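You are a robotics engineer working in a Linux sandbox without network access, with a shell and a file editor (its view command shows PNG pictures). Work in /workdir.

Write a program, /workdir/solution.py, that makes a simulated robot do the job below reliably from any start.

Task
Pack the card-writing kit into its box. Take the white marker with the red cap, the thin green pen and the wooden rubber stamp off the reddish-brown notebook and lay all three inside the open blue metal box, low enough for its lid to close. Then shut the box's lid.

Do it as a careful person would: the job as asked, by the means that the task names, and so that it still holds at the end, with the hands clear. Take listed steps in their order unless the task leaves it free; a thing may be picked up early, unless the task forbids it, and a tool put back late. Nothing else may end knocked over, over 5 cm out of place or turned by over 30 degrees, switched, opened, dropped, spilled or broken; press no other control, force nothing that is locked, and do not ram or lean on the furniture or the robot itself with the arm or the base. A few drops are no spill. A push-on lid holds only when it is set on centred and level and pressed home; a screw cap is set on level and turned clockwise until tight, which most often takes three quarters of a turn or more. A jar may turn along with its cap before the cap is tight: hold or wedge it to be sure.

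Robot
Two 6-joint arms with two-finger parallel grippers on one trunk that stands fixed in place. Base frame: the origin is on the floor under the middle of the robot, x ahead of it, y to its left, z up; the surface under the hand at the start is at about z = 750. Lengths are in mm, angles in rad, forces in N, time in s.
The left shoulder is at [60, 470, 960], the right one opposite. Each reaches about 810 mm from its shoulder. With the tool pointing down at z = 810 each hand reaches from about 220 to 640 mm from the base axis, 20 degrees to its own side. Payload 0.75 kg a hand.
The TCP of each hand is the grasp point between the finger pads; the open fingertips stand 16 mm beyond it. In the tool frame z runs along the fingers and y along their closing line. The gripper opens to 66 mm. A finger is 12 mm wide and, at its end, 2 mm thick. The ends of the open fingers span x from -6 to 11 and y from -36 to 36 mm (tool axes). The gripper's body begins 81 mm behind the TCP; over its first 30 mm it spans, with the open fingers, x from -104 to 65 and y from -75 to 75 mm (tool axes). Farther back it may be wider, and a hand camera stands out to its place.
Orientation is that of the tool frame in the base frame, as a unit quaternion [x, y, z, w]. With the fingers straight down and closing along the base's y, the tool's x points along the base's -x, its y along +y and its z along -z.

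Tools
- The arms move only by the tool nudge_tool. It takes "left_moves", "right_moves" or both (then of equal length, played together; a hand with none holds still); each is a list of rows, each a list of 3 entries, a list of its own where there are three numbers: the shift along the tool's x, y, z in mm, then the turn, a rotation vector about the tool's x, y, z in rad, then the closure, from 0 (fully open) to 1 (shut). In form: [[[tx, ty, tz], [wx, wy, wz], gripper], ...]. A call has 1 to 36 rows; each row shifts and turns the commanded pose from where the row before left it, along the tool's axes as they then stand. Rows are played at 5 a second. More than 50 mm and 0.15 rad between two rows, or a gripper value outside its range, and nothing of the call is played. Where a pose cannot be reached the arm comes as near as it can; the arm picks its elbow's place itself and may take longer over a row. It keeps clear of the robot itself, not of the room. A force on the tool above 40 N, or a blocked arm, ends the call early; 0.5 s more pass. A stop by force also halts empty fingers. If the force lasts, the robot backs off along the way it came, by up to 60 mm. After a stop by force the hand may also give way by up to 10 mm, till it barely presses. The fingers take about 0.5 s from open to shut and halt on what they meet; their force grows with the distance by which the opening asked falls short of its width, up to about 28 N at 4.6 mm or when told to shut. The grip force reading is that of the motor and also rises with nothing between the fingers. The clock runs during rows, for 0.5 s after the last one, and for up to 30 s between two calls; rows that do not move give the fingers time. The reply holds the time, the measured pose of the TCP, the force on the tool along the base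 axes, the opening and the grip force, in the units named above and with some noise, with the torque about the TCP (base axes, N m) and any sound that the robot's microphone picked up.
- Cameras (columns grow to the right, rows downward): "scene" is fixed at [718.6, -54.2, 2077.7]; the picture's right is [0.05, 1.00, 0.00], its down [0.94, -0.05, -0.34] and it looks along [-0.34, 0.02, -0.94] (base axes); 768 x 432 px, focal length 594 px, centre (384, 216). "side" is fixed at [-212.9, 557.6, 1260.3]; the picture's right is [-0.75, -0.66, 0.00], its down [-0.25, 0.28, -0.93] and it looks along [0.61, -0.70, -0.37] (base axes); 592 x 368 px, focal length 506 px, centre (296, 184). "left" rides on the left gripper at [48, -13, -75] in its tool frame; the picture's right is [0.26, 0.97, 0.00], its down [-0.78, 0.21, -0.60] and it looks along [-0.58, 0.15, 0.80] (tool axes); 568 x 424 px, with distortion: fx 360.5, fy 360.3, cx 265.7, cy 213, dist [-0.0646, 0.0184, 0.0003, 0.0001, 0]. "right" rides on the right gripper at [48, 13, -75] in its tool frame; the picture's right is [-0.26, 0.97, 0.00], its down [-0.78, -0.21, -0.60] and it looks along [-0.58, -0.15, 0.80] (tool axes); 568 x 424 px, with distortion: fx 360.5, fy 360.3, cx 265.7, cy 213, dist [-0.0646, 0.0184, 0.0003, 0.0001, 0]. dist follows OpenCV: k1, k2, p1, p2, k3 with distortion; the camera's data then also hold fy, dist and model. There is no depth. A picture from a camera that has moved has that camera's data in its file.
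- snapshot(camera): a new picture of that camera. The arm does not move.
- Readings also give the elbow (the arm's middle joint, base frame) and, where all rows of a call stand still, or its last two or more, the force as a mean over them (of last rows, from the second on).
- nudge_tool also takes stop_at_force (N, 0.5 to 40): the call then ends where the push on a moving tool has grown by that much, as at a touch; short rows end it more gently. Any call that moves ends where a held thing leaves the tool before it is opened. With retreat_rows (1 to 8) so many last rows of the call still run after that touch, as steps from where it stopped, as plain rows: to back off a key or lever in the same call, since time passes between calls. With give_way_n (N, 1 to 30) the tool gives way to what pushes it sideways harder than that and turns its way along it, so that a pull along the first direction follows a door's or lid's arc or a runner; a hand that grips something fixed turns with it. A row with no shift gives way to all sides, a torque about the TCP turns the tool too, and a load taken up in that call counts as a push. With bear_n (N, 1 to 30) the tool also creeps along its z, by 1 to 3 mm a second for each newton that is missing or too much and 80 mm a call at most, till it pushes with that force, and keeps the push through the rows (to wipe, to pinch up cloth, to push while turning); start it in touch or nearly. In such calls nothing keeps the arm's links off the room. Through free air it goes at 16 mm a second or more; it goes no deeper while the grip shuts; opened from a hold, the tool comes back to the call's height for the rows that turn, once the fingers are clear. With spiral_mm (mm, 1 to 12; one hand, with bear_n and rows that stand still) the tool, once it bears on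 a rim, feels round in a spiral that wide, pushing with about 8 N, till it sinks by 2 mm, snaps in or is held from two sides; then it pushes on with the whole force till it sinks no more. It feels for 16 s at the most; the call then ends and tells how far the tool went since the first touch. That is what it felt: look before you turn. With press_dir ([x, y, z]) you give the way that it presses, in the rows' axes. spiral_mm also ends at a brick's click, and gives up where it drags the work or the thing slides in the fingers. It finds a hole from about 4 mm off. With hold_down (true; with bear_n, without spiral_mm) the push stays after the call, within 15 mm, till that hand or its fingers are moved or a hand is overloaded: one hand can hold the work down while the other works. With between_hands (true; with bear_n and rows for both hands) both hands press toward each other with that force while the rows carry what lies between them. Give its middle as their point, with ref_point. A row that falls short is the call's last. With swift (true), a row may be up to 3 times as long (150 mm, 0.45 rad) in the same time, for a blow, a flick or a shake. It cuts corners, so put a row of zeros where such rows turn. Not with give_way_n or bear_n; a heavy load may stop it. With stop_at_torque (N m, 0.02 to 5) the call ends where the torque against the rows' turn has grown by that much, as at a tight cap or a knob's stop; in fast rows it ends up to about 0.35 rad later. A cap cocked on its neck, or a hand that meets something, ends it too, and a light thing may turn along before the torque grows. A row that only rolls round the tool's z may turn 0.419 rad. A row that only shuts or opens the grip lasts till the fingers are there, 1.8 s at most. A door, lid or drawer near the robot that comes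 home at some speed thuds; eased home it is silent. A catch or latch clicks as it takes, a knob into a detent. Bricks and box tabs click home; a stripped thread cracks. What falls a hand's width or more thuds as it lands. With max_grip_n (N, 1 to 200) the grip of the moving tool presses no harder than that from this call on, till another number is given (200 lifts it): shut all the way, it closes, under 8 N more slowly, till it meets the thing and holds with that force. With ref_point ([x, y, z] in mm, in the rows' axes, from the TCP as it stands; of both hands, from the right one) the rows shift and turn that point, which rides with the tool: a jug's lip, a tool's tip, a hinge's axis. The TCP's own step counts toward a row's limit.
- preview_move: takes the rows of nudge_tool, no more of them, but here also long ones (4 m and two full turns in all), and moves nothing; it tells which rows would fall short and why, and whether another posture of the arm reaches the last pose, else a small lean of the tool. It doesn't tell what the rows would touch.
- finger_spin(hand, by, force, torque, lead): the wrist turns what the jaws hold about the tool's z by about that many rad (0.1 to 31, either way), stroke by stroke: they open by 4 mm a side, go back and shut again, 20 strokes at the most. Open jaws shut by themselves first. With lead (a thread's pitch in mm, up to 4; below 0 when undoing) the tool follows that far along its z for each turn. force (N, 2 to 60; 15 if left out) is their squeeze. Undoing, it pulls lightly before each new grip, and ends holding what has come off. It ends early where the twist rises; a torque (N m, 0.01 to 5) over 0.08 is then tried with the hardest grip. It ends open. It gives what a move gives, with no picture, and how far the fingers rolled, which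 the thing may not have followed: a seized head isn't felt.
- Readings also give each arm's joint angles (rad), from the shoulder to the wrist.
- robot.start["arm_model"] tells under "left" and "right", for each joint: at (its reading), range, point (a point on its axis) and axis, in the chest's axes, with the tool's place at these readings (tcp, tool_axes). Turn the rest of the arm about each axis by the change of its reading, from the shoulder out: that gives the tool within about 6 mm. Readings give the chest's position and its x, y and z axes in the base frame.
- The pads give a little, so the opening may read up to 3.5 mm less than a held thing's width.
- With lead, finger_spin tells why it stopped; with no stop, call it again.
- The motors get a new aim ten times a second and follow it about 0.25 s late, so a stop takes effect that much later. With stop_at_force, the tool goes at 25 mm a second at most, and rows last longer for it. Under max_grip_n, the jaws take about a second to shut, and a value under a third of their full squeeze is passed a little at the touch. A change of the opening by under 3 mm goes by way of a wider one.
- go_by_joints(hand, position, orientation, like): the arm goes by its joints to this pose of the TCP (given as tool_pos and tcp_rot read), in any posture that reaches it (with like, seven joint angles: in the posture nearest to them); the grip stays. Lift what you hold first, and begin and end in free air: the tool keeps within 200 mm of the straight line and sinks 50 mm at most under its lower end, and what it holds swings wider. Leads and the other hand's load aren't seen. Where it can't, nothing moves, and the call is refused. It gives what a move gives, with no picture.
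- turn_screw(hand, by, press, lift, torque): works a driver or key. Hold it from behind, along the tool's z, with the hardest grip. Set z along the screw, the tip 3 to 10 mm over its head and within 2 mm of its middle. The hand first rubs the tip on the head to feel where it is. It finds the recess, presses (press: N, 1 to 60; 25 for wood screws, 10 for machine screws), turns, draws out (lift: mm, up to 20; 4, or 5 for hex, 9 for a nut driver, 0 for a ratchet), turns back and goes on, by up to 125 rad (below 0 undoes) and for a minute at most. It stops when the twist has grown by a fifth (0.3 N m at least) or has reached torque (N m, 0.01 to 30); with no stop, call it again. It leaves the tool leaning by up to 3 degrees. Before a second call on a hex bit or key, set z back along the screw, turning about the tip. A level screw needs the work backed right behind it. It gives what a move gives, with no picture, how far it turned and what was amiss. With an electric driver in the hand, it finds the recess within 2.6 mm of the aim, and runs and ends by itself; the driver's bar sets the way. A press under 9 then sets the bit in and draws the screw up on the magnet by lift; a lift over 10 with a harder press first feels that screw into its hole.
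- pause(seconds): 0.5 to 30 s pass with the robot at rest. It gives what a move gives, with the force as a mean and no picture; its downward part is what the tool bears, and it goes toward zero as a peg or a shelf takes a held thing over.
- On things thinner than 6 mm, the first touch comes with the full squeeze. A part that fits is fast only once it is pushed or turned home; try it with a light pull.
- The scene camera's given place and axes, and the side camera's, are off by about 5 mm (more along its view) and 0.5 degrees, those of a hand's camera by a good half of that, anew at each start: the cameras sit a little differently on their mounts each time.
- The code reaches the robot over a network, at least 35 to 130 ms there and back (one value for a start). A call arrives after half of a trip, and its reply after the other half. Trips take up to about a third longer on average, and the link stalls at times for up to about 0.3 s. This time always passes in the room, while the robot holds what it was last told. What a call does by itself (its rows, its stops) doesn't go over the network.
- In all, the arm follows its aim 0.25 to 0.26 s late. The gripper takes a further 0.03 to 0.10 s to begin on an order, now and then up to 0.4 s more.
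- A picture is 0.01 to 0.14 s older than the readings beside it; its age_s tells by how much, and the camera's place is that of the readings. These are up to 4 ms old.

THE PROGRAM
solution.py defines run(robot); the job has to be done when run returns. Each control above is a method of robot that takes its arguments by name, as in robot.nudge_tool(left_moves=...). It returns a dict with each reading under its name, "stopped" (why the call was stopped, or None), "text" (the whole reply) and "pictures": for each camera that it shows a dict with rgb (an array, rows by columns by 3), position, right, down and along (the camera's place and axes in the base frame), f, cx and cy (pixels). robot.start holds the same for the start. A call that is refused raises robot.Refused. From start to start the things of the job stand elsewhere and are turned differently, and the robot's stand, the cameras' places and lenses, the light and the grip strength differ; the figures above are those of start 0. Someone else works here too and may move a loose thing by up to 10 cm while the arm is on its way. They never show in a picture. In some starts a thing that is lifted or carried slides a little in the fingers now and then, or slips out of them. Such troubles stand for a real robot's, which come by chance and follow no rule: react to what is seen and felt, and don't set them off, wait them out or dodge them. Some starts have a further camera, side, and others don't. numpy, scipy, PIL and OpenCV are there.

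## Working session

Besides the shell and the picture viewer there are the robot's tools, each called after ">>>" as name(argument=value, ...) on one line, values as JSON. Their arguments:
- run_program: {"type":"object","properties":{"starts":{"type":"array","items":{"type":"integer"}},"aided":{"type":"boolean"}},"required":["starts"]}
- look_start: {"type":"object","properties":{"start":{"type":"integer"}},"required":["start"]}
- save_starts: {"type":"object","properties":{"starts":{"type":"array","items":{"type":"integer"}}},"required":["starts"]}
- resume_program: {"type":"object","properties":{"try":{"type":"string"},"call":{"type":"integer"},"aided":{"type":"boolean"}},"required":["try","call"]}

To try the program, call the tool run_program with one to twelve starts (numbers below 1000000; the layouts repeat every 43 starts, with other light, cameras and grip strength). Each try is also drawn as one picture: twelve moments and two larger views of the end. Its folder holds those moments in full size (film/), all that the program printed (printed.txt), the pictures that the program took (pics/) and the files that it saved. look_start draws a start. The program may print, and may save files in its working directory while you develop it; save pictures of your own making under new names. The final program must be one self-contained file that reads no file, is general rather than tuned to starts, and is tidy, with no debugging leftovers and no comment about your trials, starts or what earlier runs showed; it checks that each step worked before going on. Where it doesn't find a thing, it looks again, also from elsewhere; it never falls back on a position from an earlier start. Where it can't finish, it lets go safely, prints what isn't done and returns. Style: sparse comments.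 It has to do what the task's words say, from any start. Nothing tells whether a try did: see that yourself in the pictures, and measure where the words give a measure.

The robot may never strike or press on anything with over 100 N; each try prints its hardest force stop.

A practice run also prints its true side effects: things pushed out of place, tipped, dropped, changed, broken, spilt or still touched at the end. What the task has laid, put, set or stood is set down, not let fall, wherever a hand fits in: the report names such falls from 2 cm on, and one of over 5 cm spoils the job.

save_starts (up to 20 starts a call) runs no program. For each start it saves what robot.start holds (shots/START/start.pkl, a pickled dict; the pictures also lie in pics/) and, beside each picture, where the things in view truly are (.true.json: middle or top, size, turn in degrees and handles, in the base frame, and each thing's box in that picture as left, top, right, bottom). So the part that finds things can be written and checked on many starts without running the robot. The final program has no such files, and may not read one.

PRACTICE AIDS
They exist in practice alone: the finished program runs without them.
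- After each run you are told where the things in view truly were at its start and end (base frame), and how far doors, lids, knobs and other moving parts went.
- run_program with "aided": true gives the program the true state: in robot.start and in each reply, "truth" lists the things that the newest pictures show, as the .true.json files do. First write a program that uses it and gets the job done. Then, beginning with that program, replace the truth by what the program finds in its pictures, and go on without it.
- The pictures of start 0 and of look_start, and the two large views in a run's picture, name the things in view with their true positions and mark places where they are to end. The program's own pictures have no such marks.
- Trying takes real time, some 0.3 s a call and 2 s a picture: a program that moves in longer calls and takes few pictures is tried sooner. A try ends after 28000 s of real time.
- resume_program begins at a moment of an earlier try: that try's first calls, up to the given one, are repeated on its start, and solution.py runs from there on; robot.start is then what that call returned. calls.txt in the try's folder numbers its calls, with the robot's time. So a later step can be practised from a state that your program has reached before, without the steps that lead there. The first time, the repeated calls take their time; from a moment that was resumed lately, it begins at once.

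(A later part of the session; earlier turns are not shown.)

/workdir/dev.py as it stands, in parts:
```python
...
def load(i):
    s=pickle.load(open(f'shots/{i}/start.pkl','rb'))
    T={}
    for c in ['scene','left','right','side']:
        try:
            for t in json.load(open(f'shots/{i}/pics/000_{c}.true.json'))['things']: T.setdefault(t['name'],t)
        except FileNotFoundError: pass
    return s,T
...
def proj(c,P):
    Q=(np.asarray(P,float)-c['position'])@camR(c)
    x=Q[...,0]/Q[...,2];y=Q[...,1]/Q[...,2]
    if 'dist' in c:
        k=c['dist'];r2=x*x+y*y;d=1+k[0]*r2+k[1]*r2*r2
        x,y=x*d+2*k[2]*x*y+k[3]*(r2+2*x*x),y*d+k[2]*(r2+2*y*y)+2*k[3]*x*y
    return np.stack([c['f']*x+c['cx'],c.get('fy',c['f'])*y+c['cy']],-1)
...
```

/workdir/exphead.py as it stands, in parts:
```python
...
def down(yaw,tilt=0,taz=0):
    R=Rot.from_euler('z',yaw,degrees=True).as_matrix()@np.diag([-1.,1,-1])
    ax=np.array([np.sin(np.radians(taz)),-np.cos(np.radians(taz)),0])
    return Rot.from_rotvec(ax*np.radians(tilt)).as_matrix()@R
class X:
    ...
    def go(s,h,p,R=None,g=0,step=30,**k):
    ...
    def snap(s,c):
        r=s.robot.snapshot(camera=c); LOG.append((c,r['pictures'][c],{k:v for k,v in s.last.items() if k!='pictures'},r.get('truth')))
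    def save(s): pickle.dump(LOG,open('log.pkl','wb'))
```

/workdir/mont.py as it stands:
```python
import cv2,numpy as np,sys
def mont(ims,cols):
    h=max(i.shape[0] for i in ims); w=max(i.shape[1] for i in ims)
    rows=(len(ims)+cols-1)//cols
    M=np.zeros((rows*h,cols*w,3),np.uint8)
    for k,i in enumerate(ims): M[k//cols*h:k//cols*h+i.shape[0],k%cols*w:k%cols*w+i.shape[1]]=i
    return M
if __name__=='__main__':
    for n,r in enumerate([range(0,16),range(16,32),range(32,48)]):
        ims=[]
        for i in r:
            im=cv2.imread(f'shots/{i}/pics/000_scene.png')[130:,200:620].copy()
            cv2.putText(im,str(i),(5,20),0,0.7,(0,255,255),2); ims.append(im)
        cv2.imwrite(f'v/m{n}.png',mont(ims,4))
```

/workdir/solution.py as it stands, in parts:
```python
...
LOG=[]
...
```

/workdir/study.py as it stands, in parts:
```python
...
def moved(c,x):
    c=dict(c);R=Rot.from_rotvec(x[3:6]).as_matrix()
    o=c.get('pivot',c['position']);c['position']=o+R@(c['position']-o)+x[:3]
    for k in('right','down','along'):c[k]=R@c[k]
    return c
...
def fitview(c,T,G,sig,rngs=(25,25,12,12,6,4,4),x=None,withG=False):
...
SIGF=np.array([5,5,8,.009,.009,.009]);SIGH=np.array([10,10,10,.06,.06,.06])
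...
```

View /workdir/v/a.png

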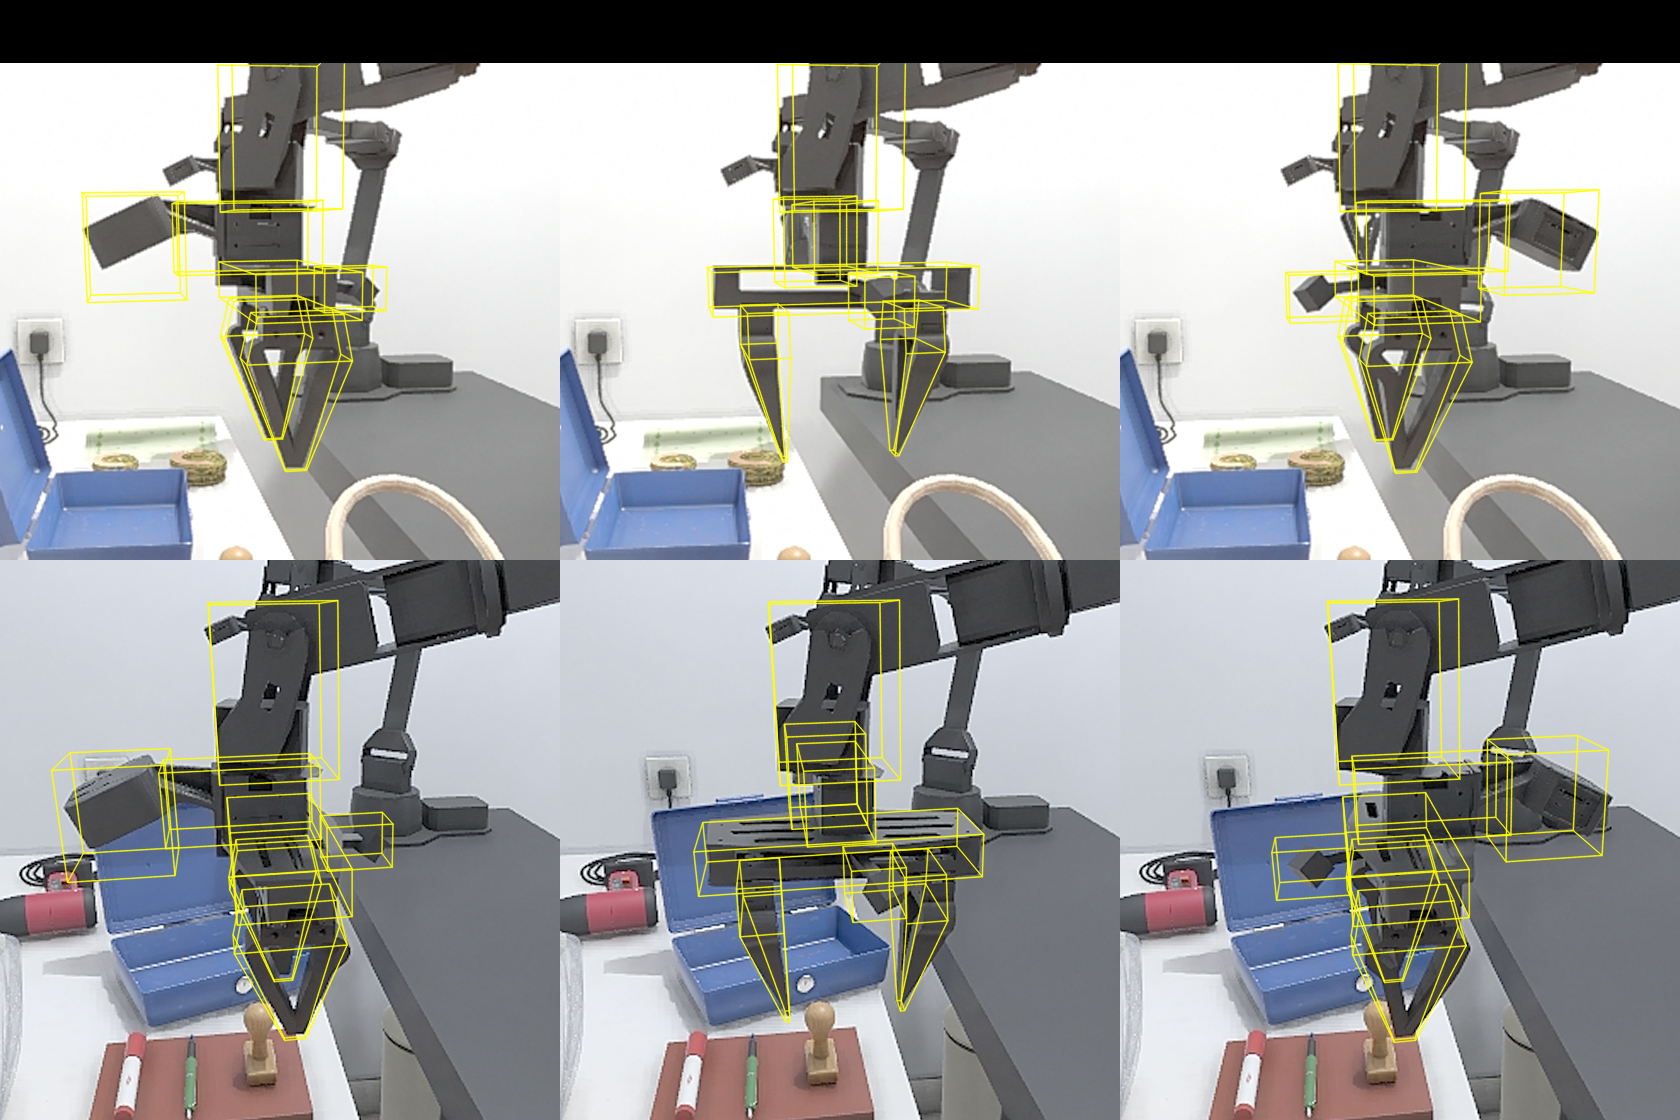

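```bash
cd /workdir; cat > t7.py <<'E'
from study import *
G=np.load('G.npy')
ims=[]
def ortho(c,o,u,v,W,H,s):
    x,y=np.meshgrid((np.arange(W*s)+.5)/s-W/2,(np.arange(H*s)+.5)/s-H/2)
    uv=(proj(c,o+x[...,None]*u+y[...,None]*v)-.5).astype(np.float32)
    im=cv2.remap(c['rgb'][...,::-1].copy(),uv[...,0],uv[...,1],cv2.INTER_CUBIC)
    for k in range(-100,101,10):
        cv2.line(im,(int((k+W/2)*s),0),(int((k+W/2)*s),10 if k else 25),(0,255,255),1);cv2.line(im,(0,int((k+H/2)*s)),(10 if k else 25,int((k+H/2)*s)),(0,255,255),1)
    return im
for st in(3,26,34,39):
    s,T=load(st);c=s['pictures']['side'];c=moved(c,fitview(c,T,G,SIGF,rngs=(10,6,4,4))['x'])
    o=np.array(T['rubber stamp']['centre'])+[0,0,1];d=o-c['position'];u=np.cross(d,[0,0,1]);u/=np.linalg.norm(u);print(np.degrees(np.arcsin(d[2]/np.linalg.norm(d))))
    ims.append(ortho(c,o,u,np.array([0,0,-1]),80,100,5))
L=pickle.load(open('runs/004_start1/log.pkl','rb'));s,T=load(1)
cs=[r['pictures']['left'] for r in L if 'left' in r['pictures']]
c=moved(cs[1],fitview(cs[1],T,G,SIGH*2,rngs=(35,35,25,12,6,4,4))['x']);c2=moved(cs[2],fitview(cs[2],T,G,SIGH*2,rngs=(35,35,25,12,6,4,4))['x'])
c=load(13)[0]['pictures']['left'];T2=load(13)[1];c=moved(c,fitview(c,T2,G,SIGH*2,rngs=(35,35,25,12,6,4,4))['x'])
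a=ortho(c2,np.array(T['pen']['centre']),np.array([0,1,0]),np.array([1,0,0]),160,40,5)
b=ortho(c,np.array(T2['marker pen']['centre']),np.array([0,1,0]),np.array([1,0,0]),160,40,5)
cv2.imwrite('v/a.png',np.vstack([np.hstack(ims),np.hstack([a,b])]))
E
python3 t7.py
```

```text
-26.089590895871176
-32.475361914424546
-32.012359654107236
-28.51973110292414
```

View /workdir/v/a.png

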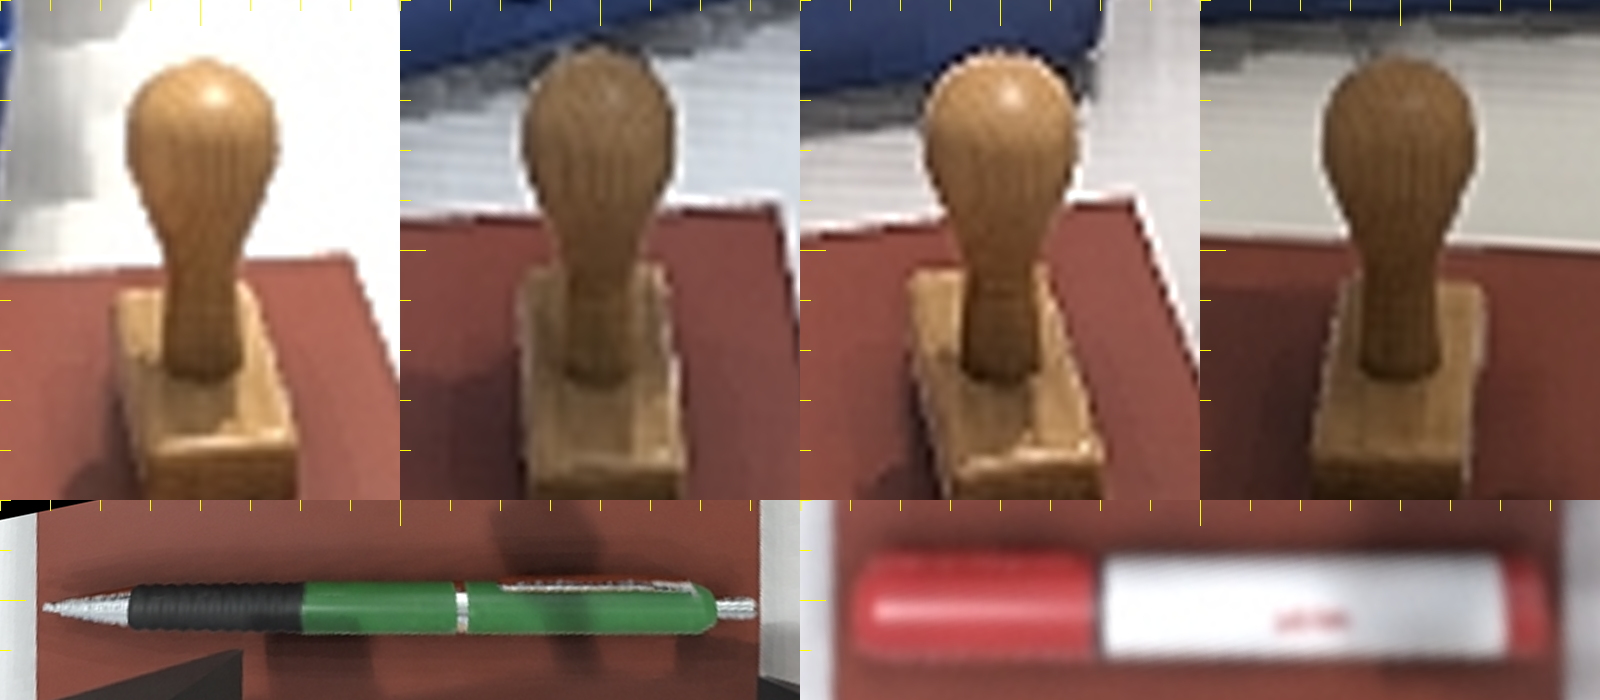

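```bash
cd /workdir; cat exphead.py > solution.py; cat >> solution.py <<'E'
def run(robot):
    x=X(robot);go=x.go;snap=x.snap
    def lid(r): print('   lid',[t['now'] for t in r['truth'] if t['name']=='cash box lid'])
    go('left',[300,250,1080],down(0))
    go('right',[420,-250,1060],down(90),g=1)
    lid(go('right',[420,-250,955],down(90),g=1))
    for y in(-200,-180,-165,-150,-135,-120,-100):
        lid(go('right',[420,y,955],g=1,step=8))
    lid(robot.pause(seconds=2))
    snap('side')
    go('right',[420,-150,1000],g=1)
    x.save()
E
```

```text
(no output)
```

>>> run_program(starts=[1], aided=true)

```text
start 1: the program ran to its end; ended at 19 s after 13 calls; force stops 0; side effects: none; picture: runs/006_start1/film.png
truly, at the start (base frame, mm): marker pen middle [420.0, 190.0, 773.0], turned -90.0 degrees; cash box middle [450.0, -61.0, 776.0], turned -179.0 degrees; rubber stamp middle [290.0, 190.0, 803.0], turned -90.0 degrees; pen middle [360.0, 190.0, 769.0], turned -90.0 degrees; cash box lid middle [452.0, -191.0, 884.0], turned to 105.0 degrees (shut 0.0, open 105.0); notebook middle [350.0, 190.0, 757.0], turned -90.0 degrees; prayer mat case middle [605.0, 339.0, 954.0], turned 21.0 degrees; lemon tart box middle [603.0, 246.0, 887.0], turned 5.0 degrees; large brocade gift tub middle [280.0, -270.0, 767.0], turned -90.0 degrees; white flower sprig middle [663.0, 233.0, 899.0], turned -82.0 degrees; white flower sprig middle [650.0, 288.0, 892.0], turned -81.0 degrees; leaf sprig middle [661.0, 284.0, 918.0], turned -81.0 degrees; small brocade gift tub middle [400.0, -270.0, 768.0], turned -90.0 degrees; leaf sprig middle [682.0, 224.0, 894.0], turned -81.0 degrees; white flower sprig middle [697.0, 229.0, 901.0],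 turned -81.0 degrees; shrink film middle [676.0, 288.0, 903.0]
truly, at the end (base frame, mm): marker pen middle [420.0, 190.0, 773.0], turned -90.0 degrees; cash box middle [450.0, -61.0, 776.0], turned -179.0 degrees; rubber stamp middle [290.0, 190.0, 803.0], turned -90.0 degrees; pen middle [360.0, 190.0, 769.0], turned -90.0 degrees; cash box lid middle [450.0, -59.0, 826.0], turned to -0.0 degrees (shut 0.0, open 105.0); small brocade gift tub middle [400.0, -270.0, 768.0], turned -90.0 degrees; large brocade gift tub middle [280.0, -270.0, 767.0], turned -90.0 degrees; heat gun switch middle [572.0, -317.0, 804.0], slid to 0.0 (shut 0.0, open 21.0); heat gun middle [643.0, -292.0, 782.0], turned 10.0 degrees; prayer mat case middle [605.0, 339.0, 954.0], turned 21.0 degrees; notebook middle [350.0, 190.0, 757.0], turned -90.0 degrees; lemon tart box middle [603.0, 246.0, 887.0], turned 5.0 degrees; white flower sprig middle [663.0, 233.0, 899.0], turned -82.0 degrees; white flower sprig middle [650.0, 288.0, 892.0], turned -81.0 degrees; leaf sprig middle [661.0, 284.0, 918.0], turned -81.0 degrees; packed hamper lid middle [668.0, 390.0, 976.0], turned to 109.5 degrees (shut 0.0, open 110.0)
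truly, parts that move: cash box lid turns from 0 (shut) to 105 (open) degrees: 105 at the start, -0 to 105 on the way, -0 at the end; packed hamper lid turns from 0 (shut) to 110 (open) degrees: 109.5 at the start, 109.5 to 109.5 on the way, 109.5 at the end; heat gun switch slides from 0 (shut) to 21 (open) mm: 0 at the start, 0 to 0 on the way, 0 at the end
go left [ 300.  250. 1080.] t 1.3 err [ 1.2 -4.3 -1.2] [ 0.8  0.8 -0.1] F [9.8, -10.7, 7.3] w 66.1 0.1 None []
go right [ 420. -250. 1060.] t 4.7 err [-2.6 -0.4  3.6] [0.6 0.2 0. ] F [-10.9, -6.1, -2.8] w 0.0 22.5 None []
go right [ 420. -250.  955.] t 6.1 err [ 0.3  0.7 11.4] [ 0.9 -0.2  0.2] F [1.5, 1.7, 6.3] w 0.0 22.7 None []
   lid [105.0]
go right [ 420. -200.  955.] t 8.1 err [ 0.9 -4.2  9.1] [ 0.8 -0.3 -0.2] F [-13.1, -13.1, 0.5] w 0.0 23.1 None []
   lid [97.4]
go right [ 420. -180.  955.] t 9.3 err [ 0.7 -1.6  5.1] [ 0.5 -0.   0. ] F [-14.0, -13.3, -3.4] w 0.0 22.8 None []
   lid [88.2]
go right [ 420. -165.  955.] t 10.4 err [-0.9 -2.   3.9] [ 0.5 -0.   0. ] F [-14.8, -11.8, -4.5] w 0.0 23.1 None []
   lid [82.8]
go right [ 420. -150.  955.] t 11.4 err [-0.2 -0.8  5. ] [0.6 0.1 0. ] F [-13.2, -14.0, -3.8] w 0.0 22.6 None []
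   lid [77.3]
go right [ 420. -135.  955.] t 12.4 err [0.8 0.3 4.4] [0.6 0.1 0. ] F [-14.4, -14.2, -3.9] w 0.0 22.9 None []
   lid [69.5]
go right [ 420. -120.  955.] t 13.4 err [ 1.8 -1.4  3.6] [0.6 0.1 0. ] F [-14.2, -15.9, -4.9] w 0.0 22.9 None ['heard: click']
   lid [-0.0]
go right [ 420. -100.  955.] t 14.6 err [ 0.7 -2.   3.9] [0.6 0.1 0. ] F [-15.4, -16.4, -5.5] w 0.0 23.5 None []
   lid [-0.0]
   lid [-0.0]
go right [ 420. -150. 1000.] t 18.6 err [  0.9   4.9 -12.5] [-0.5  1.1  0. ] F [16.9, 16.0, 1.5] w 0.0 23.0 None []
```

```bash
cd /workdir; mkdir -p src; cat > src/a_geom.py <<'E'
"""Pack the stamp, the marker and the pen into the cash box, then ease its lid shut.

Things are found by fitting their shapes to the pictures. Each is carried by one hand where
that hand reaches both ends of the way, and is otherwise passed from hand to hand.
Lengths are in mm; poses are 4x4 matrices in the base frame.
"""
import itertools

import cv2
import numpy as np
from scipy.spatial import ConvexHull
from scipy.spatial.transform import Rotation

HANDS = ("left", "right")
OTHER = {"left": "right", "right": "left"}
SIDE = {"left": 1.0, "right": -1.0}
UP = np.array([0.0, 0.0, 1.0])
TABLE_Z = 750.0
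rad = np.radians


class Trouble(Exception):
    """A step did not work out; look again and try anew."""


# ---------------------------------------------------------------- poses

def shift(x=0.0, y=0.0, z=0.0):
    x, y, z = np.broadcast_arrays(x, y, z)
    T = np.tile(np.eye(4), x.shape + (1, 1))
    T[..., 0, 3], T[..., 1, 3], T[..., 2, 3] = x, y, z
    return T


def turn(axis, angle):
    i, j = {"x": (1, 2), "y": (2, 0), "z": (0, 1)}[axis]
    T = np.tile(np.eye(4), np.shape(angle) + (1, 1))
    T[..., i, i] = T[..., j, j] = np.cos(angle)
    T[..., j, i] = np.sin(angle)
    T[..., i, j] = -np.sin(angle)
    return T


def pose(R, p):
    T = np.eye(4)
    T[:3, :3], T[:3, 3] = R, p
    return T


def inverse(T):
    out = np.zeros_like(T)
    out[..., :3, :3] = np.swapaxes(T[..., :3, :3], -1, -2)
    out[..., :3, 3:] = -out[..., :3, :3] @ T[..., :3, 3:]
    out[..., 3, 3] = 1
    return out


def carry(T, points):
    return np.asarray(points) @ np.swapaxes(T[..., :3, :3], -1, -2) + T[..., None, :3, 3]


def nudged(T, x):
    """T shifted by x[:3] and turned about its own origin by x[3:], in the outer axes."""
    return pose(cv2.Rodrigues(np.array(x[3:6], float))[0] @ T[:3, :3], T[:3, 3] + x[:3])


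def gap(A, B):
    """The x for which nudged(A, x) is B."""
    w = Rotation.from_matrix(B[:3, :3] @ A[:3, :3].T).as_rotvec()
    return np.r_[B[:3, 3] - A[:3, 3], w]


def line(A, B, step=8.0):
    x = gap(A, B)
    n = int(np.ceil(max(np.linalg.norm(x[:3]) / step, np.linalg.norm(x[3:]) * 200 / step, 1)))
    return np.array([nudged(A, x * k / n) for k in range(n + 1)])


def grid(*ranges):
    return np.array(list(itertools.product(*ranges)), float).T


def ramp(x, zero, one):
    return np.clip((x - zero) / (one - zero), 0, 1)


def norm(v):
    return np.linalg.norm(v, axis=-1)

E
cat > src/b_arm.py <<'E'

# ---------------------------------------------------------------- the arms' geometry

UPPER_ARM, FOREARM, HAND_LENGTH, ELBOW_OFFSET = 305.9, 300.0, 200.0, 0.196
JOINT_LOW = np.array([-1.9, -1.2, 0.36, -2.0, 0.35, -2.9])
JOINT_HIGH = np.array([1.9, 1.17, 2.7, 2.0, 2.12, 2.9])
FULL_OPEN, TIP = 66.0, 16.0
FINGER_BALLS = 24


def shoulder(hand):
    return np.array([60.0, 470.0 * SIDE[hand], 960.0])


def joint_frames(hand, q):
    base = shift(*shoulder(hand)) @ turn("z", q[..., 0])
    upper = base @ turn("y", q[..., 1] + ELBOW_OFFSET)
    fore = upper @ shift(z=UPPER_ARM) @ turn("y", q[..., 2] - ELBOW_OFFSET)
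    roll = fore @ shift(z=FOREARM) @ turn("z", q[..., 3])
    bend = roll @ turn("y", q[..., 4])
    return base, upper, fore, roll, bend, bend @ turn("z", q[..., 5]) @ shift(z=HAND_LENGTH)


def tool_pose(hand, q):
    return joint_frames(hand, q)[-1]


def jacobian(hand, q):
    frames = joint_frames(hand, q)
    axes = np.array([F[:3, k] for F, k in zip(frames, (2, 1, 1, 2, 1, 2))])
    levers = np.array([frames[-1][:3, 3] - F[:3, 3] for F in frames])
    return np.vstack([np.cross(axes, levers).T, axes.T])


def joints_for(hand, T):
    """Elbow-up joint angles for tool poses, and how far (rad) they stay within their range."""
    d = T[..., :3, 3] - HAND_LENGTH * T[..., :3, 2] - shoulder(hand)
    far = norm(d)
    lean = np.arccos(d[..., 2] / far)
    heading = np.arctan2(d[..., 1], d[..., 0])
    excess = UPPER_ARM ** 2 - FOREARM ** 2
    upper = lean - np.arccos(np.clip((far ** 2 + excess) / (2 * UPPER_ARM * far), -1, 1))
    fore = lean + np.arccos(np.clip((far ** 2 - excess) / (2 * FOREARM * far), -1, 1))
    M = turn("y", -fore) @ turn("z", -heading) @ T
    q = np.stack([heading, upper - ELBOW_OFFSET, fore - upper + ELBOW_OFFSET,
                  np.arctan2(M[..., 1, 2], M[..., 0, 2]), np.arccos(np.clip(M[..., 2, 2], -1, 1)),
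                  np.arctan2(M[..., 2, 1], -M[..., 2, 0])], -1)
    return q, np.minimum(q - JOINT_LOW, JOINT_HIGH - q).min(-1)


def hand_balls(hand, opening):
    """Rows of x, y, z, radius that cover the hand in its own frame, fingers first."""
    finger = [(14, -1, 7, 1.2, 2), (3, -4, 9, 3, 3.5), (-10, -7, 11.5, 5, 5.5),
              (-25, -11, 14, 7.5, 8), (-45, -16, 17, 11, 12), (-65, -12, 13, 11, 12)]
    balls = [(x, s * (opening / 2 + y), z, r)
             for z, x0, x1, y, r in finger for x in (x0, x1) for s in (1, -1)]
    balls += [(x, y, -86, 17) for x in (-13, 14) for y in (-63, -38, -13, 13, 38, 63)]
    balls += [(55, -13 * SIDE[hand], -81, 15), (38, -13 * SIDE[hand], -86, 10)]
    balls += [(x, y, z, 21) for x, z in ((-92, -115), (-70, -124)) for y in (-10, 10)]
    balls += [(-45, 0, -122, 17), (-5, 0, -115, 31), (0, 0, -150, 36), (0, 0, -178, 35),
              (0, 0, -203, 35)]
    return np.array(balls, float)


def placed(T, balls):
    centres = carry(T, balls[:, :3])
    return np.concatenate([centres, np.broadcast_to(balls[:, 3:], centres.shape[:-1] + (1,))], -1)


def arm_balls(hand, q, opening, load=None):
    _, upper, fore, _, _, tool = joint_frames(hand, q)
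    parts = [placed(tool, hand_balls(hand, opening)),
             placed(fore, np.array([(0, 0, z, 37 if z > 170 else 30) for z in range(0, 280, 30)], float)),
             placed(upper, np.array([(0, 0, z, 40) for z in (120, 180, 240)], float))]
    if load is not None:
        parts.append(placed(tool, load))
    return np.concatenate(parts, -2)


def ball_gap(A, B):
    """The least distance between two sets of balls."""
    a, b = A[..., :3], B[..., :3]
    square = (a * a).sum(-1)[..., :, None] + (b * b).sum(-1)[..., None, :] - 2 * a @ np.swapaxes(b, -1, -2)
    return (np.sqrt(np.maximum(square, 0)) - A[..., :, None, 3] - B[..., None, :, 3]).min((-1, -2))


def block(T, low, high):
    low, high = np.array(low, float), np.array(high, float)
    return inverse(T @ shift(*(low + high) / 2)), (high - low) / 2


def block_gap(balls, blocks):
    """The least distance between balls (..., n, 4) and any of the blocks."""
    least = np.full(balls.shape[:-2], 1e3)
    flat = balls.reshape(-1, 4).astype(np.float32).T.copy()
    for T, half in blocks:
        T = T.astype(np.float32)
        d = np.abs(T[:3, :3] @ flat[:3] + T[:3, 3:]) - half.astype(np.float32)[:, None]
        d = np.sqrt((np.maximum(d, 0) ** 2).sum(0)) + np.minimum(d.max(0), 0) - flat[3]
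        least = np.minimum(least, d.reshape(balls.shape[:-1]).min(-1))
    return least

E
cat > t8.py <<'E'
from dev import load
exec(open('src/a_geom.py').read()+open('src/b_arm.py').read())
np.set_printoptions(precision=2,suppress=True,linewidth=200)
s,T=load(0)
for h in HANDS:
    P=pose(Rotation.from_quat(s[h+'_tcp_rot']).as_matrix(),s[h+'_tool_pos']);q,m=joints_for(h,P);print(q,s[h+'_joint angles'],gap(P,tool_pose(h,q)))
DOWN=turn('y',np.pi)
import time
for st in range(43):
    s,T=load(st);b=T['cash box'];B=shift(*b['centre'][:2],750)@turn('z',rad(b['yaw']));n=np.array(T['notebook']['centre'])
    lid=B@shift(0,86,54)@turn('x',rad(-105))
    bl=[block(B,(-124,-83,0),(124,-78,54)),block(B,(-124,78,0),(124,83,54)),block(B,(-124,-83,0),(-118,83,54)),block(B,(118,-83,0),(124,83,54)),block(lid,(-124,-176,-1),(124,0,26)),
        block(np.eye(4),(-300,-620,700),(168,620,835)),block(shift(n[0],n[1],750),(165,-60,0),(500,260,330))]
    out=[]
    # pens: place, along the box +-30deg
    for h in HANDS:
        x,y,yaw,al,ro=grid((-30,0,30),(-50,-25,0,25,50),(0,180,-20,20,160,200),(0,-15,15,-30,30),(0,-15,15,-30,30))
        O=B@shift(x,y,12)@turn('z',rad(yaw));ends=carry(inverse(B)@O,[[71,0,0],[-71,0,0]]);ok=(np.abs(ends[...,:2])<[105,65]).all((1,2))
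        P=O@turn('x',rad(ro))@turn('y',rad(al))@DOWN@shift(z=-10);q,m=joints_for(h,P);ok&=m>0
        c=block_gap(arm_balls(h,q[ok],30),bl);t=np.hypot(al,ro)[ok]
        out.append('%s pen c%3d/%3d n%3d'%(h[0],c.max(initial=-9),c[t<1].max(initial=-9),(c>15).sum()))
    for h in HANDS:
        x,y,yaw=grid(range(-75,76,25),range(-36,37,18),range(0,360,30))
        O=B@shift(x,y,18)@turn('z',rad(yaw));ends=carry(inverse(B)@O,[[-30,31,0],[-30,-31,0],[46,0,0]]);ok=(np.abs(ends[...,:2])<[105,65]).all((1,2))
        P=np.concatenate([O@turn('y',rad(a))@DOWN@turn('z',f)@shift(z=-6) for f in(0,np.pi) for a in(0,15,-15)]);q,m=joints_for(h,P);ok=np.tile(ok,6)&(m>0)
        c=block_gap(arm_balls(h,q[ok],30),bl)
        out.append('%s st c%3d n%3d'%(h[0],c.max(initial=-9),(c>15).sum()))
    for nm in('rubber stamp','pen','marker pen'):
        o=np.array(T[nm]['centre']);o[2]=826 if nm[0]=='r' else 770
        sx,al,f=grid((0,) if nm[0]=='r' else(0,-22,22),(0,-15,15,-30,30),(0,180))
        P=shift(*o)@turn('z',np.pi/2)@shift(sx)@turn('y',rad(al))@DOWN@turn('z',rad(f))@shift(z=-10);q,m=joints_for('left',P)
        c=np.where(m>0,block_gap(arm_balls('left',q,45),bl),-99)
        out.append('%s %3d/%3d/%3d'%(nm[0],c[al==0].max(),c[abs(al)<16].max(),c.max()))
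    print('%2d yaw%4d'%(st,b['yaw']),' | '.join(out))
E
python3 t8.py
```

```text
[-1.05  0.28  1.14 -0.    1.73 -1.05] [1.052, 0.281, 0.0, 1.141, 0.002, 1.731, 1.051] [ 0. -0.  0.  0.  0.  0.]
[1.04 0.18 1.29 0.   1.69 1.04] [1.044, 0.178, 0.0, 1.288, 0.0, 1.686, 1.042] [ 0. -0.  0.  0. -0.  0.]
 0 yaw  -1 l pen c -8/ -9 n  0 | r pen c 25/ 18 n157 | l st c -9 n  0 | r st c 38 n508 | r -12/  4/ 29 | p  19/ 41/ 66 | m  15/ 15/ 15
 1 yaw-179 l pen c 17/ -9 n  7 | r pen c 25/ 18 n 86 | l st c 30 n 26 | r st c 34 n308 | r  87/ 87/ 87 | p  75/ 75/ 75 | m  15/ 15/ 15
 2 yaw -70 l pen c 25/ 18 n 59 | r pen c 25/ 18 n168 | l st c 37 n194 | r st c 37 n502 | r  79/ 82/ 82 | p  56/ 75/ 75 | m  15/ 15/ 15
 3 yaw -92 l pen c 25/ -2 n 29 | r pen c 25/ 18 n110 | l st c 38 n100 | r st c 38 n372 | r  99/100/100 | p  75/ 75/ 75 | m  15/ 15/ 15
 4 yaw  92 l pen c 20/ -9 n  4 | r pen c 25/ 18 n125 | l st c 19 n  8 | r st c 38 n404 | r  41/ 65/ 91 | p  72/ 75/ 75 | m  15/ 15/ 15
 5 yaw -99 l pen c 25/ -9 n 23 | r pen c 25/ 18 n143 | l st c 33 n 56 | r st c 38 n510 | r  87/ 87/ 87 | p  75/ 75/ 75 | m  15/ 15/ 15
 6 yaw   4 l pen c 13/ -9 n  0 | r pen c 25/ 18 n128 | l st c  0 n  0 | r st c 38 n442 | r  -9/ 11/ 36 | p  20/ 42/ 67 | m  15/ 15/ 15
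 7 yaw -23 l pen c 19/ -9 n  5 | r pen c 25/ 18 n166 | l st c 19 n  8 | r st c 38 n490 | r   3/ 13/ 32 | p  28/ 48/ 72 | m  15/ 15/ 15
 8 yaw  96 l pen c 15/ -9 n  0 | r pen c 25/ 18 n159 | l st c  7 n  0 | r st c 38 n524 | r 111/115/115 | p  75/ 75/ 75 | m  15/ 15/ 15
 9 yaw-171 l pen c -4/ -9 n  0 | r pen c 25/ 18 n151 | l st c -9 n  0 | r st c 38 n510 | r  87/ 87/ 87 | p  75/ 75/ 75 | m  15/ 15/ 15
10 yaw -79 l pen c 25/ 18 n 39 | r pen c 25/ 18 n157 | l st c 35 n164 | r st c 37 n500 | r  78/ 82/ 82 | p  51/ 75/ 75 | m  15/ 15/ 15
11 yaw 101 l pen c 25/ 18 n 71 | r pen c 25/ 18 n150 | l st c 38 n268 | r st c 38 n492 | r  87/ 87/ 87 | p  74/ 75/ 75 | m  15/ 15/ 15
12 yaw -66 l pen c 25/ -9 n 27 | r pen c 25/ 18 n169 | l st c 33 n112 | r st c 38 n504 | r  60/ 81/ 81 | p  33/ 56/ 75 | m  15/ 15/ 15
13 yaw-177 l pen c -4/ -9 n  0 | r pen c 25/ 18 n153 | l st c -9 n  0 | r st c 38 n520 | r  87/ 87/ 87 | p  75/ 75/ 75 | m  15/ 15/ 15
14 yaw-158 l pen c 12/ -9 n  0 | r pen c 25/ 18 n138 | l st c 19 n 10 | r st c 38 n512 | r  87/ 87/ 87 | p  75/ 75/ 75 | m  15/ 15/ 15
15 yaw   0 l pen c 18/ -9 n  1 | r pen c 25/ 18 n148 | l st c  0 n  0 | r st c 38 n478 | r   1/ 22/ 47 | p  35/ 56/ 75 | m  15/ 15/ 15
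16 yaw 174 l pen c 25/ -2 n 24 | r pen c 25/ 18 n167 | l st c 38 n 62 | r st c 38 n522 | r 122/122/122 | p  75/ 75/ 75 | m  15/ 15/ 15
17 yaw -15 l pen c 25/ -5 n 11 | r pen c 25/ 18 n170 | l st c 23 n 24 | r st c 38 n488 | r -17/  3/ 27 | p  35/ 55/ 75 | m  15/ 15/ 15
18 yaw 131 l pen c 19/ -9 n  1 | r pen c 25/ 18 n169 | l st c 23 n 12 | r st c 38 n518 | r  95/ 96/ 96 | p  75/ 75/ 75 | m  15/ 15/ 15
19 yaw  74 l pen c 20/ -9 n  5 | r pen c 25/ 18 n136 | l st c 23 n 12 | r st c 38 n514 | r  36/ 60/ 72 | p  75/ 75/ 75 | m  15/ 15/ 15
20 yaw-178 l pen c 25/ 17 n 58 | r pen c 25/ 18 n162 | l st c 38 n194 | r st c 38 n520 | r  87/ 87/ 87 | p  75/ 75/ 75 | m  15/ 15/ 15
21 yaw 165 l pen c 19/ -9 n  6 | r pen c 17/ -4 n  1 | l st c 23 n 22 | r st c 16 n  4 | r 118/118/118 | p  75/ 75/ 75 | m  15/ 15/ 15
22 yaw 108 l pen c 17/ -9 n  1 | r pen c 25/ 18 n169 | l st c  4 n  0 | r st c 38 n528 | r 101/107/107 | p  73/ 75/ 75 | m  15/ 15/ 15
23 yaw  -3 l pen c 16/ -9 n  1 | r pen c 25/ 18 n168 | l st c  0 n  0 | r st c 38 n496 | r  15/ 37/ 62 | p  54/ 75/ 75 | m  15/ 15/ 15
24 yaw-177 l pen c 12/ -9 n  0 | r pen c 25/ 18 n161 | l st c 20 n  4 | r st c 38 n524 | r  87/ 87/ 87 | p  75/ 75/ 75 | m  15/ 15/ 15
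25 yaw -64 l pen c 25/ 18 n 37 | r pen c 25/ 18 n163 | l st c 38 n161 | r st c 38 n500 | r  64/ 84/104 | p  36/ 59/ 75 | m  15/ 15/ 15
26 yaw-160 l pen c 17/ -2 n 10 | r pen c 25/ 18 n153 | l st c 29 n 28 | r st c 38 n514 | r 122/122/122 | p  75/ 75/ 75 | m  15/ 15/ 15
27 yaw  18 l pen c -2/ -5 n  0 | r pen c 25/ 18 n140 | l st c  4 n  0 | r st c 38 n484 | r  24/ 44/ 68 | p  37/ 58/ 75 | m  15/ 15/ 15
28 yaw -12 l pen c -5/ -9 n  0 | r pen c 25/ 18 n151 | l st c -9 n  0 | r st c 38 n456 | r  29/ 51/ 72 | p  75/ 75/ 75 | m  15/ 15/ 15
29 yaw  84 l pen c 25/ -5 n 26 | r pen c 25/ 18 n141 | l st c 30 n 68 | r st c 38 n518 | r  71/ 82/ 82 | p  75/ 75/ 75 | m  15/ 15/ 15
30 yaw  75 l pen c 20/ -9 n 11 | r pen c 25/ 18 n137 | l st c 23 n 28 | r st c 38 n514 | r  61/ 82/ 82 | p  75/ 75/ 75 | m  15/ 15/ 15
31 yaw  80 l pen c 10/ -9 n  0 | r pen c 25/ 18 n139 | l st c  0 n  0 | r st c 38 n520 | r  74/ 82/ 82 | p  75/ 75/ 75 | m  15/ 15/ 15
32 yaw -18 l pen c 25/ 18 n 41 | r pen c 25/ 18 n143 | l st c 32 n 90 | r st c 38 n458 | r  12/ 34/ 46 | p  16/ 37/ 61 | m  15/ 15/ 15
33 yaw-166 l pen c 17/ -2 n 21 | r pen c 25/ 18 n159 | l st c 38 n 78 | r st c 38 n518 | r 122/122/122 | p  75/ 75/ 75 | m  15/ 15/ 15
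34 yaw-176 l pen c 25/ 17 n 37 | r pen c 25/ 18 n161 | l st c 38 n114 | r st c 38 n524 | r  87/ 87/ 87 | p  75/ 75/ 75 | m  15/ 15/ 15
35 yaw  67 l pen c 19/ -5 n  4 | r pen c 25/ 18 n127 | l st c 23 n 16 | r st c 38 n511 | r  18/ 41/ 67 | p  67/ 75/ 75 | m  15/ 15/ 15
36 yaw  92 l pen c 20/ -9 n  7 | r pen c 25/ 18 n162 | l st c 23 n 20 | r st c 38 n520 | r  59/ 82/ 82 | p  75/ 75/ 75 | m  15/ 15/ 15
37 yaw-167 l pen c 25/ -2 n 21 | r pen c 25/ 18 n 95 | l st c 38 n 62 | r st c 38 n318 | r  87/ 87/ 87 | p  75/ 75/ 75 | m  15/ 15/ 15
38 yaw  85 l pen c 20/ -9 n  9 | r pen c 25/ 18 n137 | l st c 24 n 22 | r st c 38 n516 | r  56/ 78/ 78 | p  74/ 75/ 75 | m  15/ 15/ 15
39 yaw-171 l pen c  4/ -9 n  0 | r pen c 25/ 18 n153 | l st c -9 n  0 | r st c 38 n528 | r 122/122/122 | p  75/ 75/ 75 | m  15/ 15/ 15
40 yaw -13 l pen c 24/ -7 n  9 | r pen c 25/ 18 n170 | l st c 23 n 24 | r st c 38 n488 | r -14/  6/ 30 | p  35/ 56/ 75 | m  15/ 15/ 15
41 yaw  17 l pen c -9/ -9 n  0 | r pen c 25/ 18 n152 | l st c -9 n  0 | r st c 38 n514 | r  25/ 45/ 69 | p  40/ 60/ 75 | m  15/ 15/ 15
42 yaw 176 l pen c 25/ 17 n 41 | r pen c 25/ 18 n142 | l st c 38 n126 | r st c 38 n480 | r  87/ 87/ 87 | p  75/ 75/ 75 | m  15/ 15/ 15
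```

```bash
cd /workdir; cat src/a_geom.py src/b_arm.py > solution.py; cat >> solution.py <<'E'
import pickle
DOWN=turn('y',np.pi)
def run(robot):
    out=open('out.txt','w');LOG=[]
    rd=lambda r,h:pose(Rotation.from_quat(r[h+'_tcp_rot']).as_matrix(),r[h+'_tool_pos'])
    cmd={h:rd(robot.start,h) for h in HANDS}
    def rows(P,g):
        D=inverse(P[:-1])@P[1:]
        return [[d[:3,3].tolist(),Rotation.from_matrix(d[:3,:3]).as_rotvec().tolist(),g] for d in D]
    def go(h,T,g=0.4,step=25,tag='',**k):
        P=line(cmd[h],T,step);r=getattr(robot,'nudge_tool')(**{h+'_moves':rows(P,g)},**k)
        LOG.append((h,cmd[h],T,{a:b for a,b in r.items() if a not in('pictures','truth')},tag));cmd[h]=T
        print(tag,h,T[:3,3].round(1),gap(T,rd(r,h))[:3].round(1),r[h+'_force'],r['time'],r['stopped'],[l for l in r['text'].split('\n') if not l.startswith(('left_','right_','chest','time')) and 'joints allow' not in l],file=out,flush=True)
        return r
    rng=np.random.default_rng(0)
    go('right',shift(200,-330,1080)@DOWN)
    for h in HANDS:
        s=SIDE[h]
        for i in range(10):
            T=shift(rng.uniform(250,380),s*rng.uniform(60,250),rng.uniform(1010,1050))@turn('z',-s*rng.uniform(0,1.2))@turn('x',rng.uniform(-.3,.3))@turn('y',rng.uniform(-.3,.1))@DOWN
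            if joints_for(h,T)[1]>0.1:go(h,T,tag='free')
        go(h,shift(200,s*330,1080)@DOWN)
    n=[t for t in robot.start['truth'] if t['name']=='notebook'][0]['centre']
    at=lambda z:shift(n[0]-25,n[1]+45,z)@DOWN
    go('left',at(1000));go('left',at(860));go('left',at(800),step=12)
    for z in range(796,755,-3):go('left',at(z),tag='step')
    go('left',at(850));go('left',at(810),step=12)
    r=go('left',at(750),step=5,tag='touch',stop_at_force=4)
    cmd['left']=rd(r,'left');go('left',cmd['left'],tag='still');go('left',at(900),tag='up');go('left',at(850),tag='down');go('left',at(1000))
    c=shift(330,0,1020)
    for ang,ds in((45,(120,90,70,55,45,35)),(35,(70,55))):
      for d in ds:
        A=c@shift(d/2)@turn('x',rad(-ang))@turn('z',0)@DOWN;B=c@shift(-d/2)@turn('x',rad(ang))@DOWN
        if d==120:go('left',A@shift(z=-50));go('right',B@shift(z=-50))
        go('left',A,g=.8,tag=f'meet{ang} {d}');go('right',B,tag='meet')
        print('   model gap',ball_gap(arm_balls('left',joints_for('left',A)[0],13),arm_balls('right',joints_for('right',B)[0],40)),file=out)
    pickle.dump(LOG,open('log.pkl','wb'))
E
```

```text
(no output)
```

>>> run_program(starts=[34], aided=true)

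```text
start 34: the program ran to its end; ended at 90 s after 65 calls; force stops 1, the hardest at 44 N; side effects: none; picture: runs/007_start34/film.png
truly, at the start (base frame, mm): marker pen middle [420.0, 140.0, 773.0], turned -90.0 degrees; cash box middle [357.0, -83.0, 776.0], turned -176.0 degrees; rubber stamp middle [290.0, 140.0, 803.0], turned -90.0 degrees; pen middle [360.0, 140.0, 769.0], turned -90.0 degrees; cash box lid middle [365.0, -213.0, 884.0], turned to 105.0 degrees (shut 0.0, open 105.0); notebook middle [350.0, 140.0, 757.0], turned -90.0 degrees; large brocade gift tub middle [280.0, -320.0, 767.0], turned -90.0 degrees; small brocade gift tub middle [400.0, -320.0, 768.0], turned -90.0 degrees; prayer mat case middle [605.0, 289.0, 954.0], turned 21.0 degrees; lemon tart box middle [603.0, 196.0, 887.0], turned 5.0 degrees; white flower sprig middle [663.0, 183.0, 899.0], turned -82.0 degrees; white flower sprig middle [650.0, 239.0, 892.0], turned -81.0 degrees; leaf sprig middle [661.0, 234.0, 918.0], turned -81.0 degrees
truly, at the end (base frame, mm): marker pen middle [420.0, 139.0, 773.0], turned -90.0 degrees; cash box middle [357.0, -83.0, 776.0], turned -176.0 degrees; rubber stamp middle [290.0, 139.0, 803.0], turned -90.0 degrees; pen middle [360.0, 139.0, 769.0], turned -90.0 degrees; cash box lid middle [365.0, -213.0, 884.0], turned to 105.0 degrees (shut 0.0, open 105.0); notebook middle [350.0, 139.0, 757.0], turned -90.0 degrees; lemon tart box middle [603.0, 196.0, 887.0], turned 5.0 degrees; white flower sprig middle [663.0, 183.0, 899.0], turned -82.0 degrees; leaf sprig middle [682.0, 174.0, 894.0], turned -81.0 degrees; prayer mat case middle [605.0, 289.0, 954.0], turned 21.0 degrees; white flower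 sprig middle [650.0, 239.0, 892.0], turned -81.0 degrees; white flower sprig middle [697.0, 180.0, 901.0], turned -81.0 degrees; leaf sprig middle [661.0, 234.0, 918.0], turned -81.0 degrees; small brocade gift tub middle [400.0, -320.0, 768.0], turned -90.0 degrees; large brocade gift tub middle [280.0, -320.0, 767.0], turned -90.0 degrees; shrink film middle [676.0, 239.0, 903.0]
truly, parts that move: cash box lid turns from 0 (shut) to 105 (open) degrees: 105 at the start, 105 to 105 on the way, 105 at the end; packed hamper lid turns from 0 (shut) to 110 (open) degrees: 109.5 at the start, 109.5 to 109.5 on the way, 109.5 at the end; heat gun switch slides from 0 (shut) to 21 (open) mm: 0 at the start, 0 to 0 on the way, 0 at the end
```

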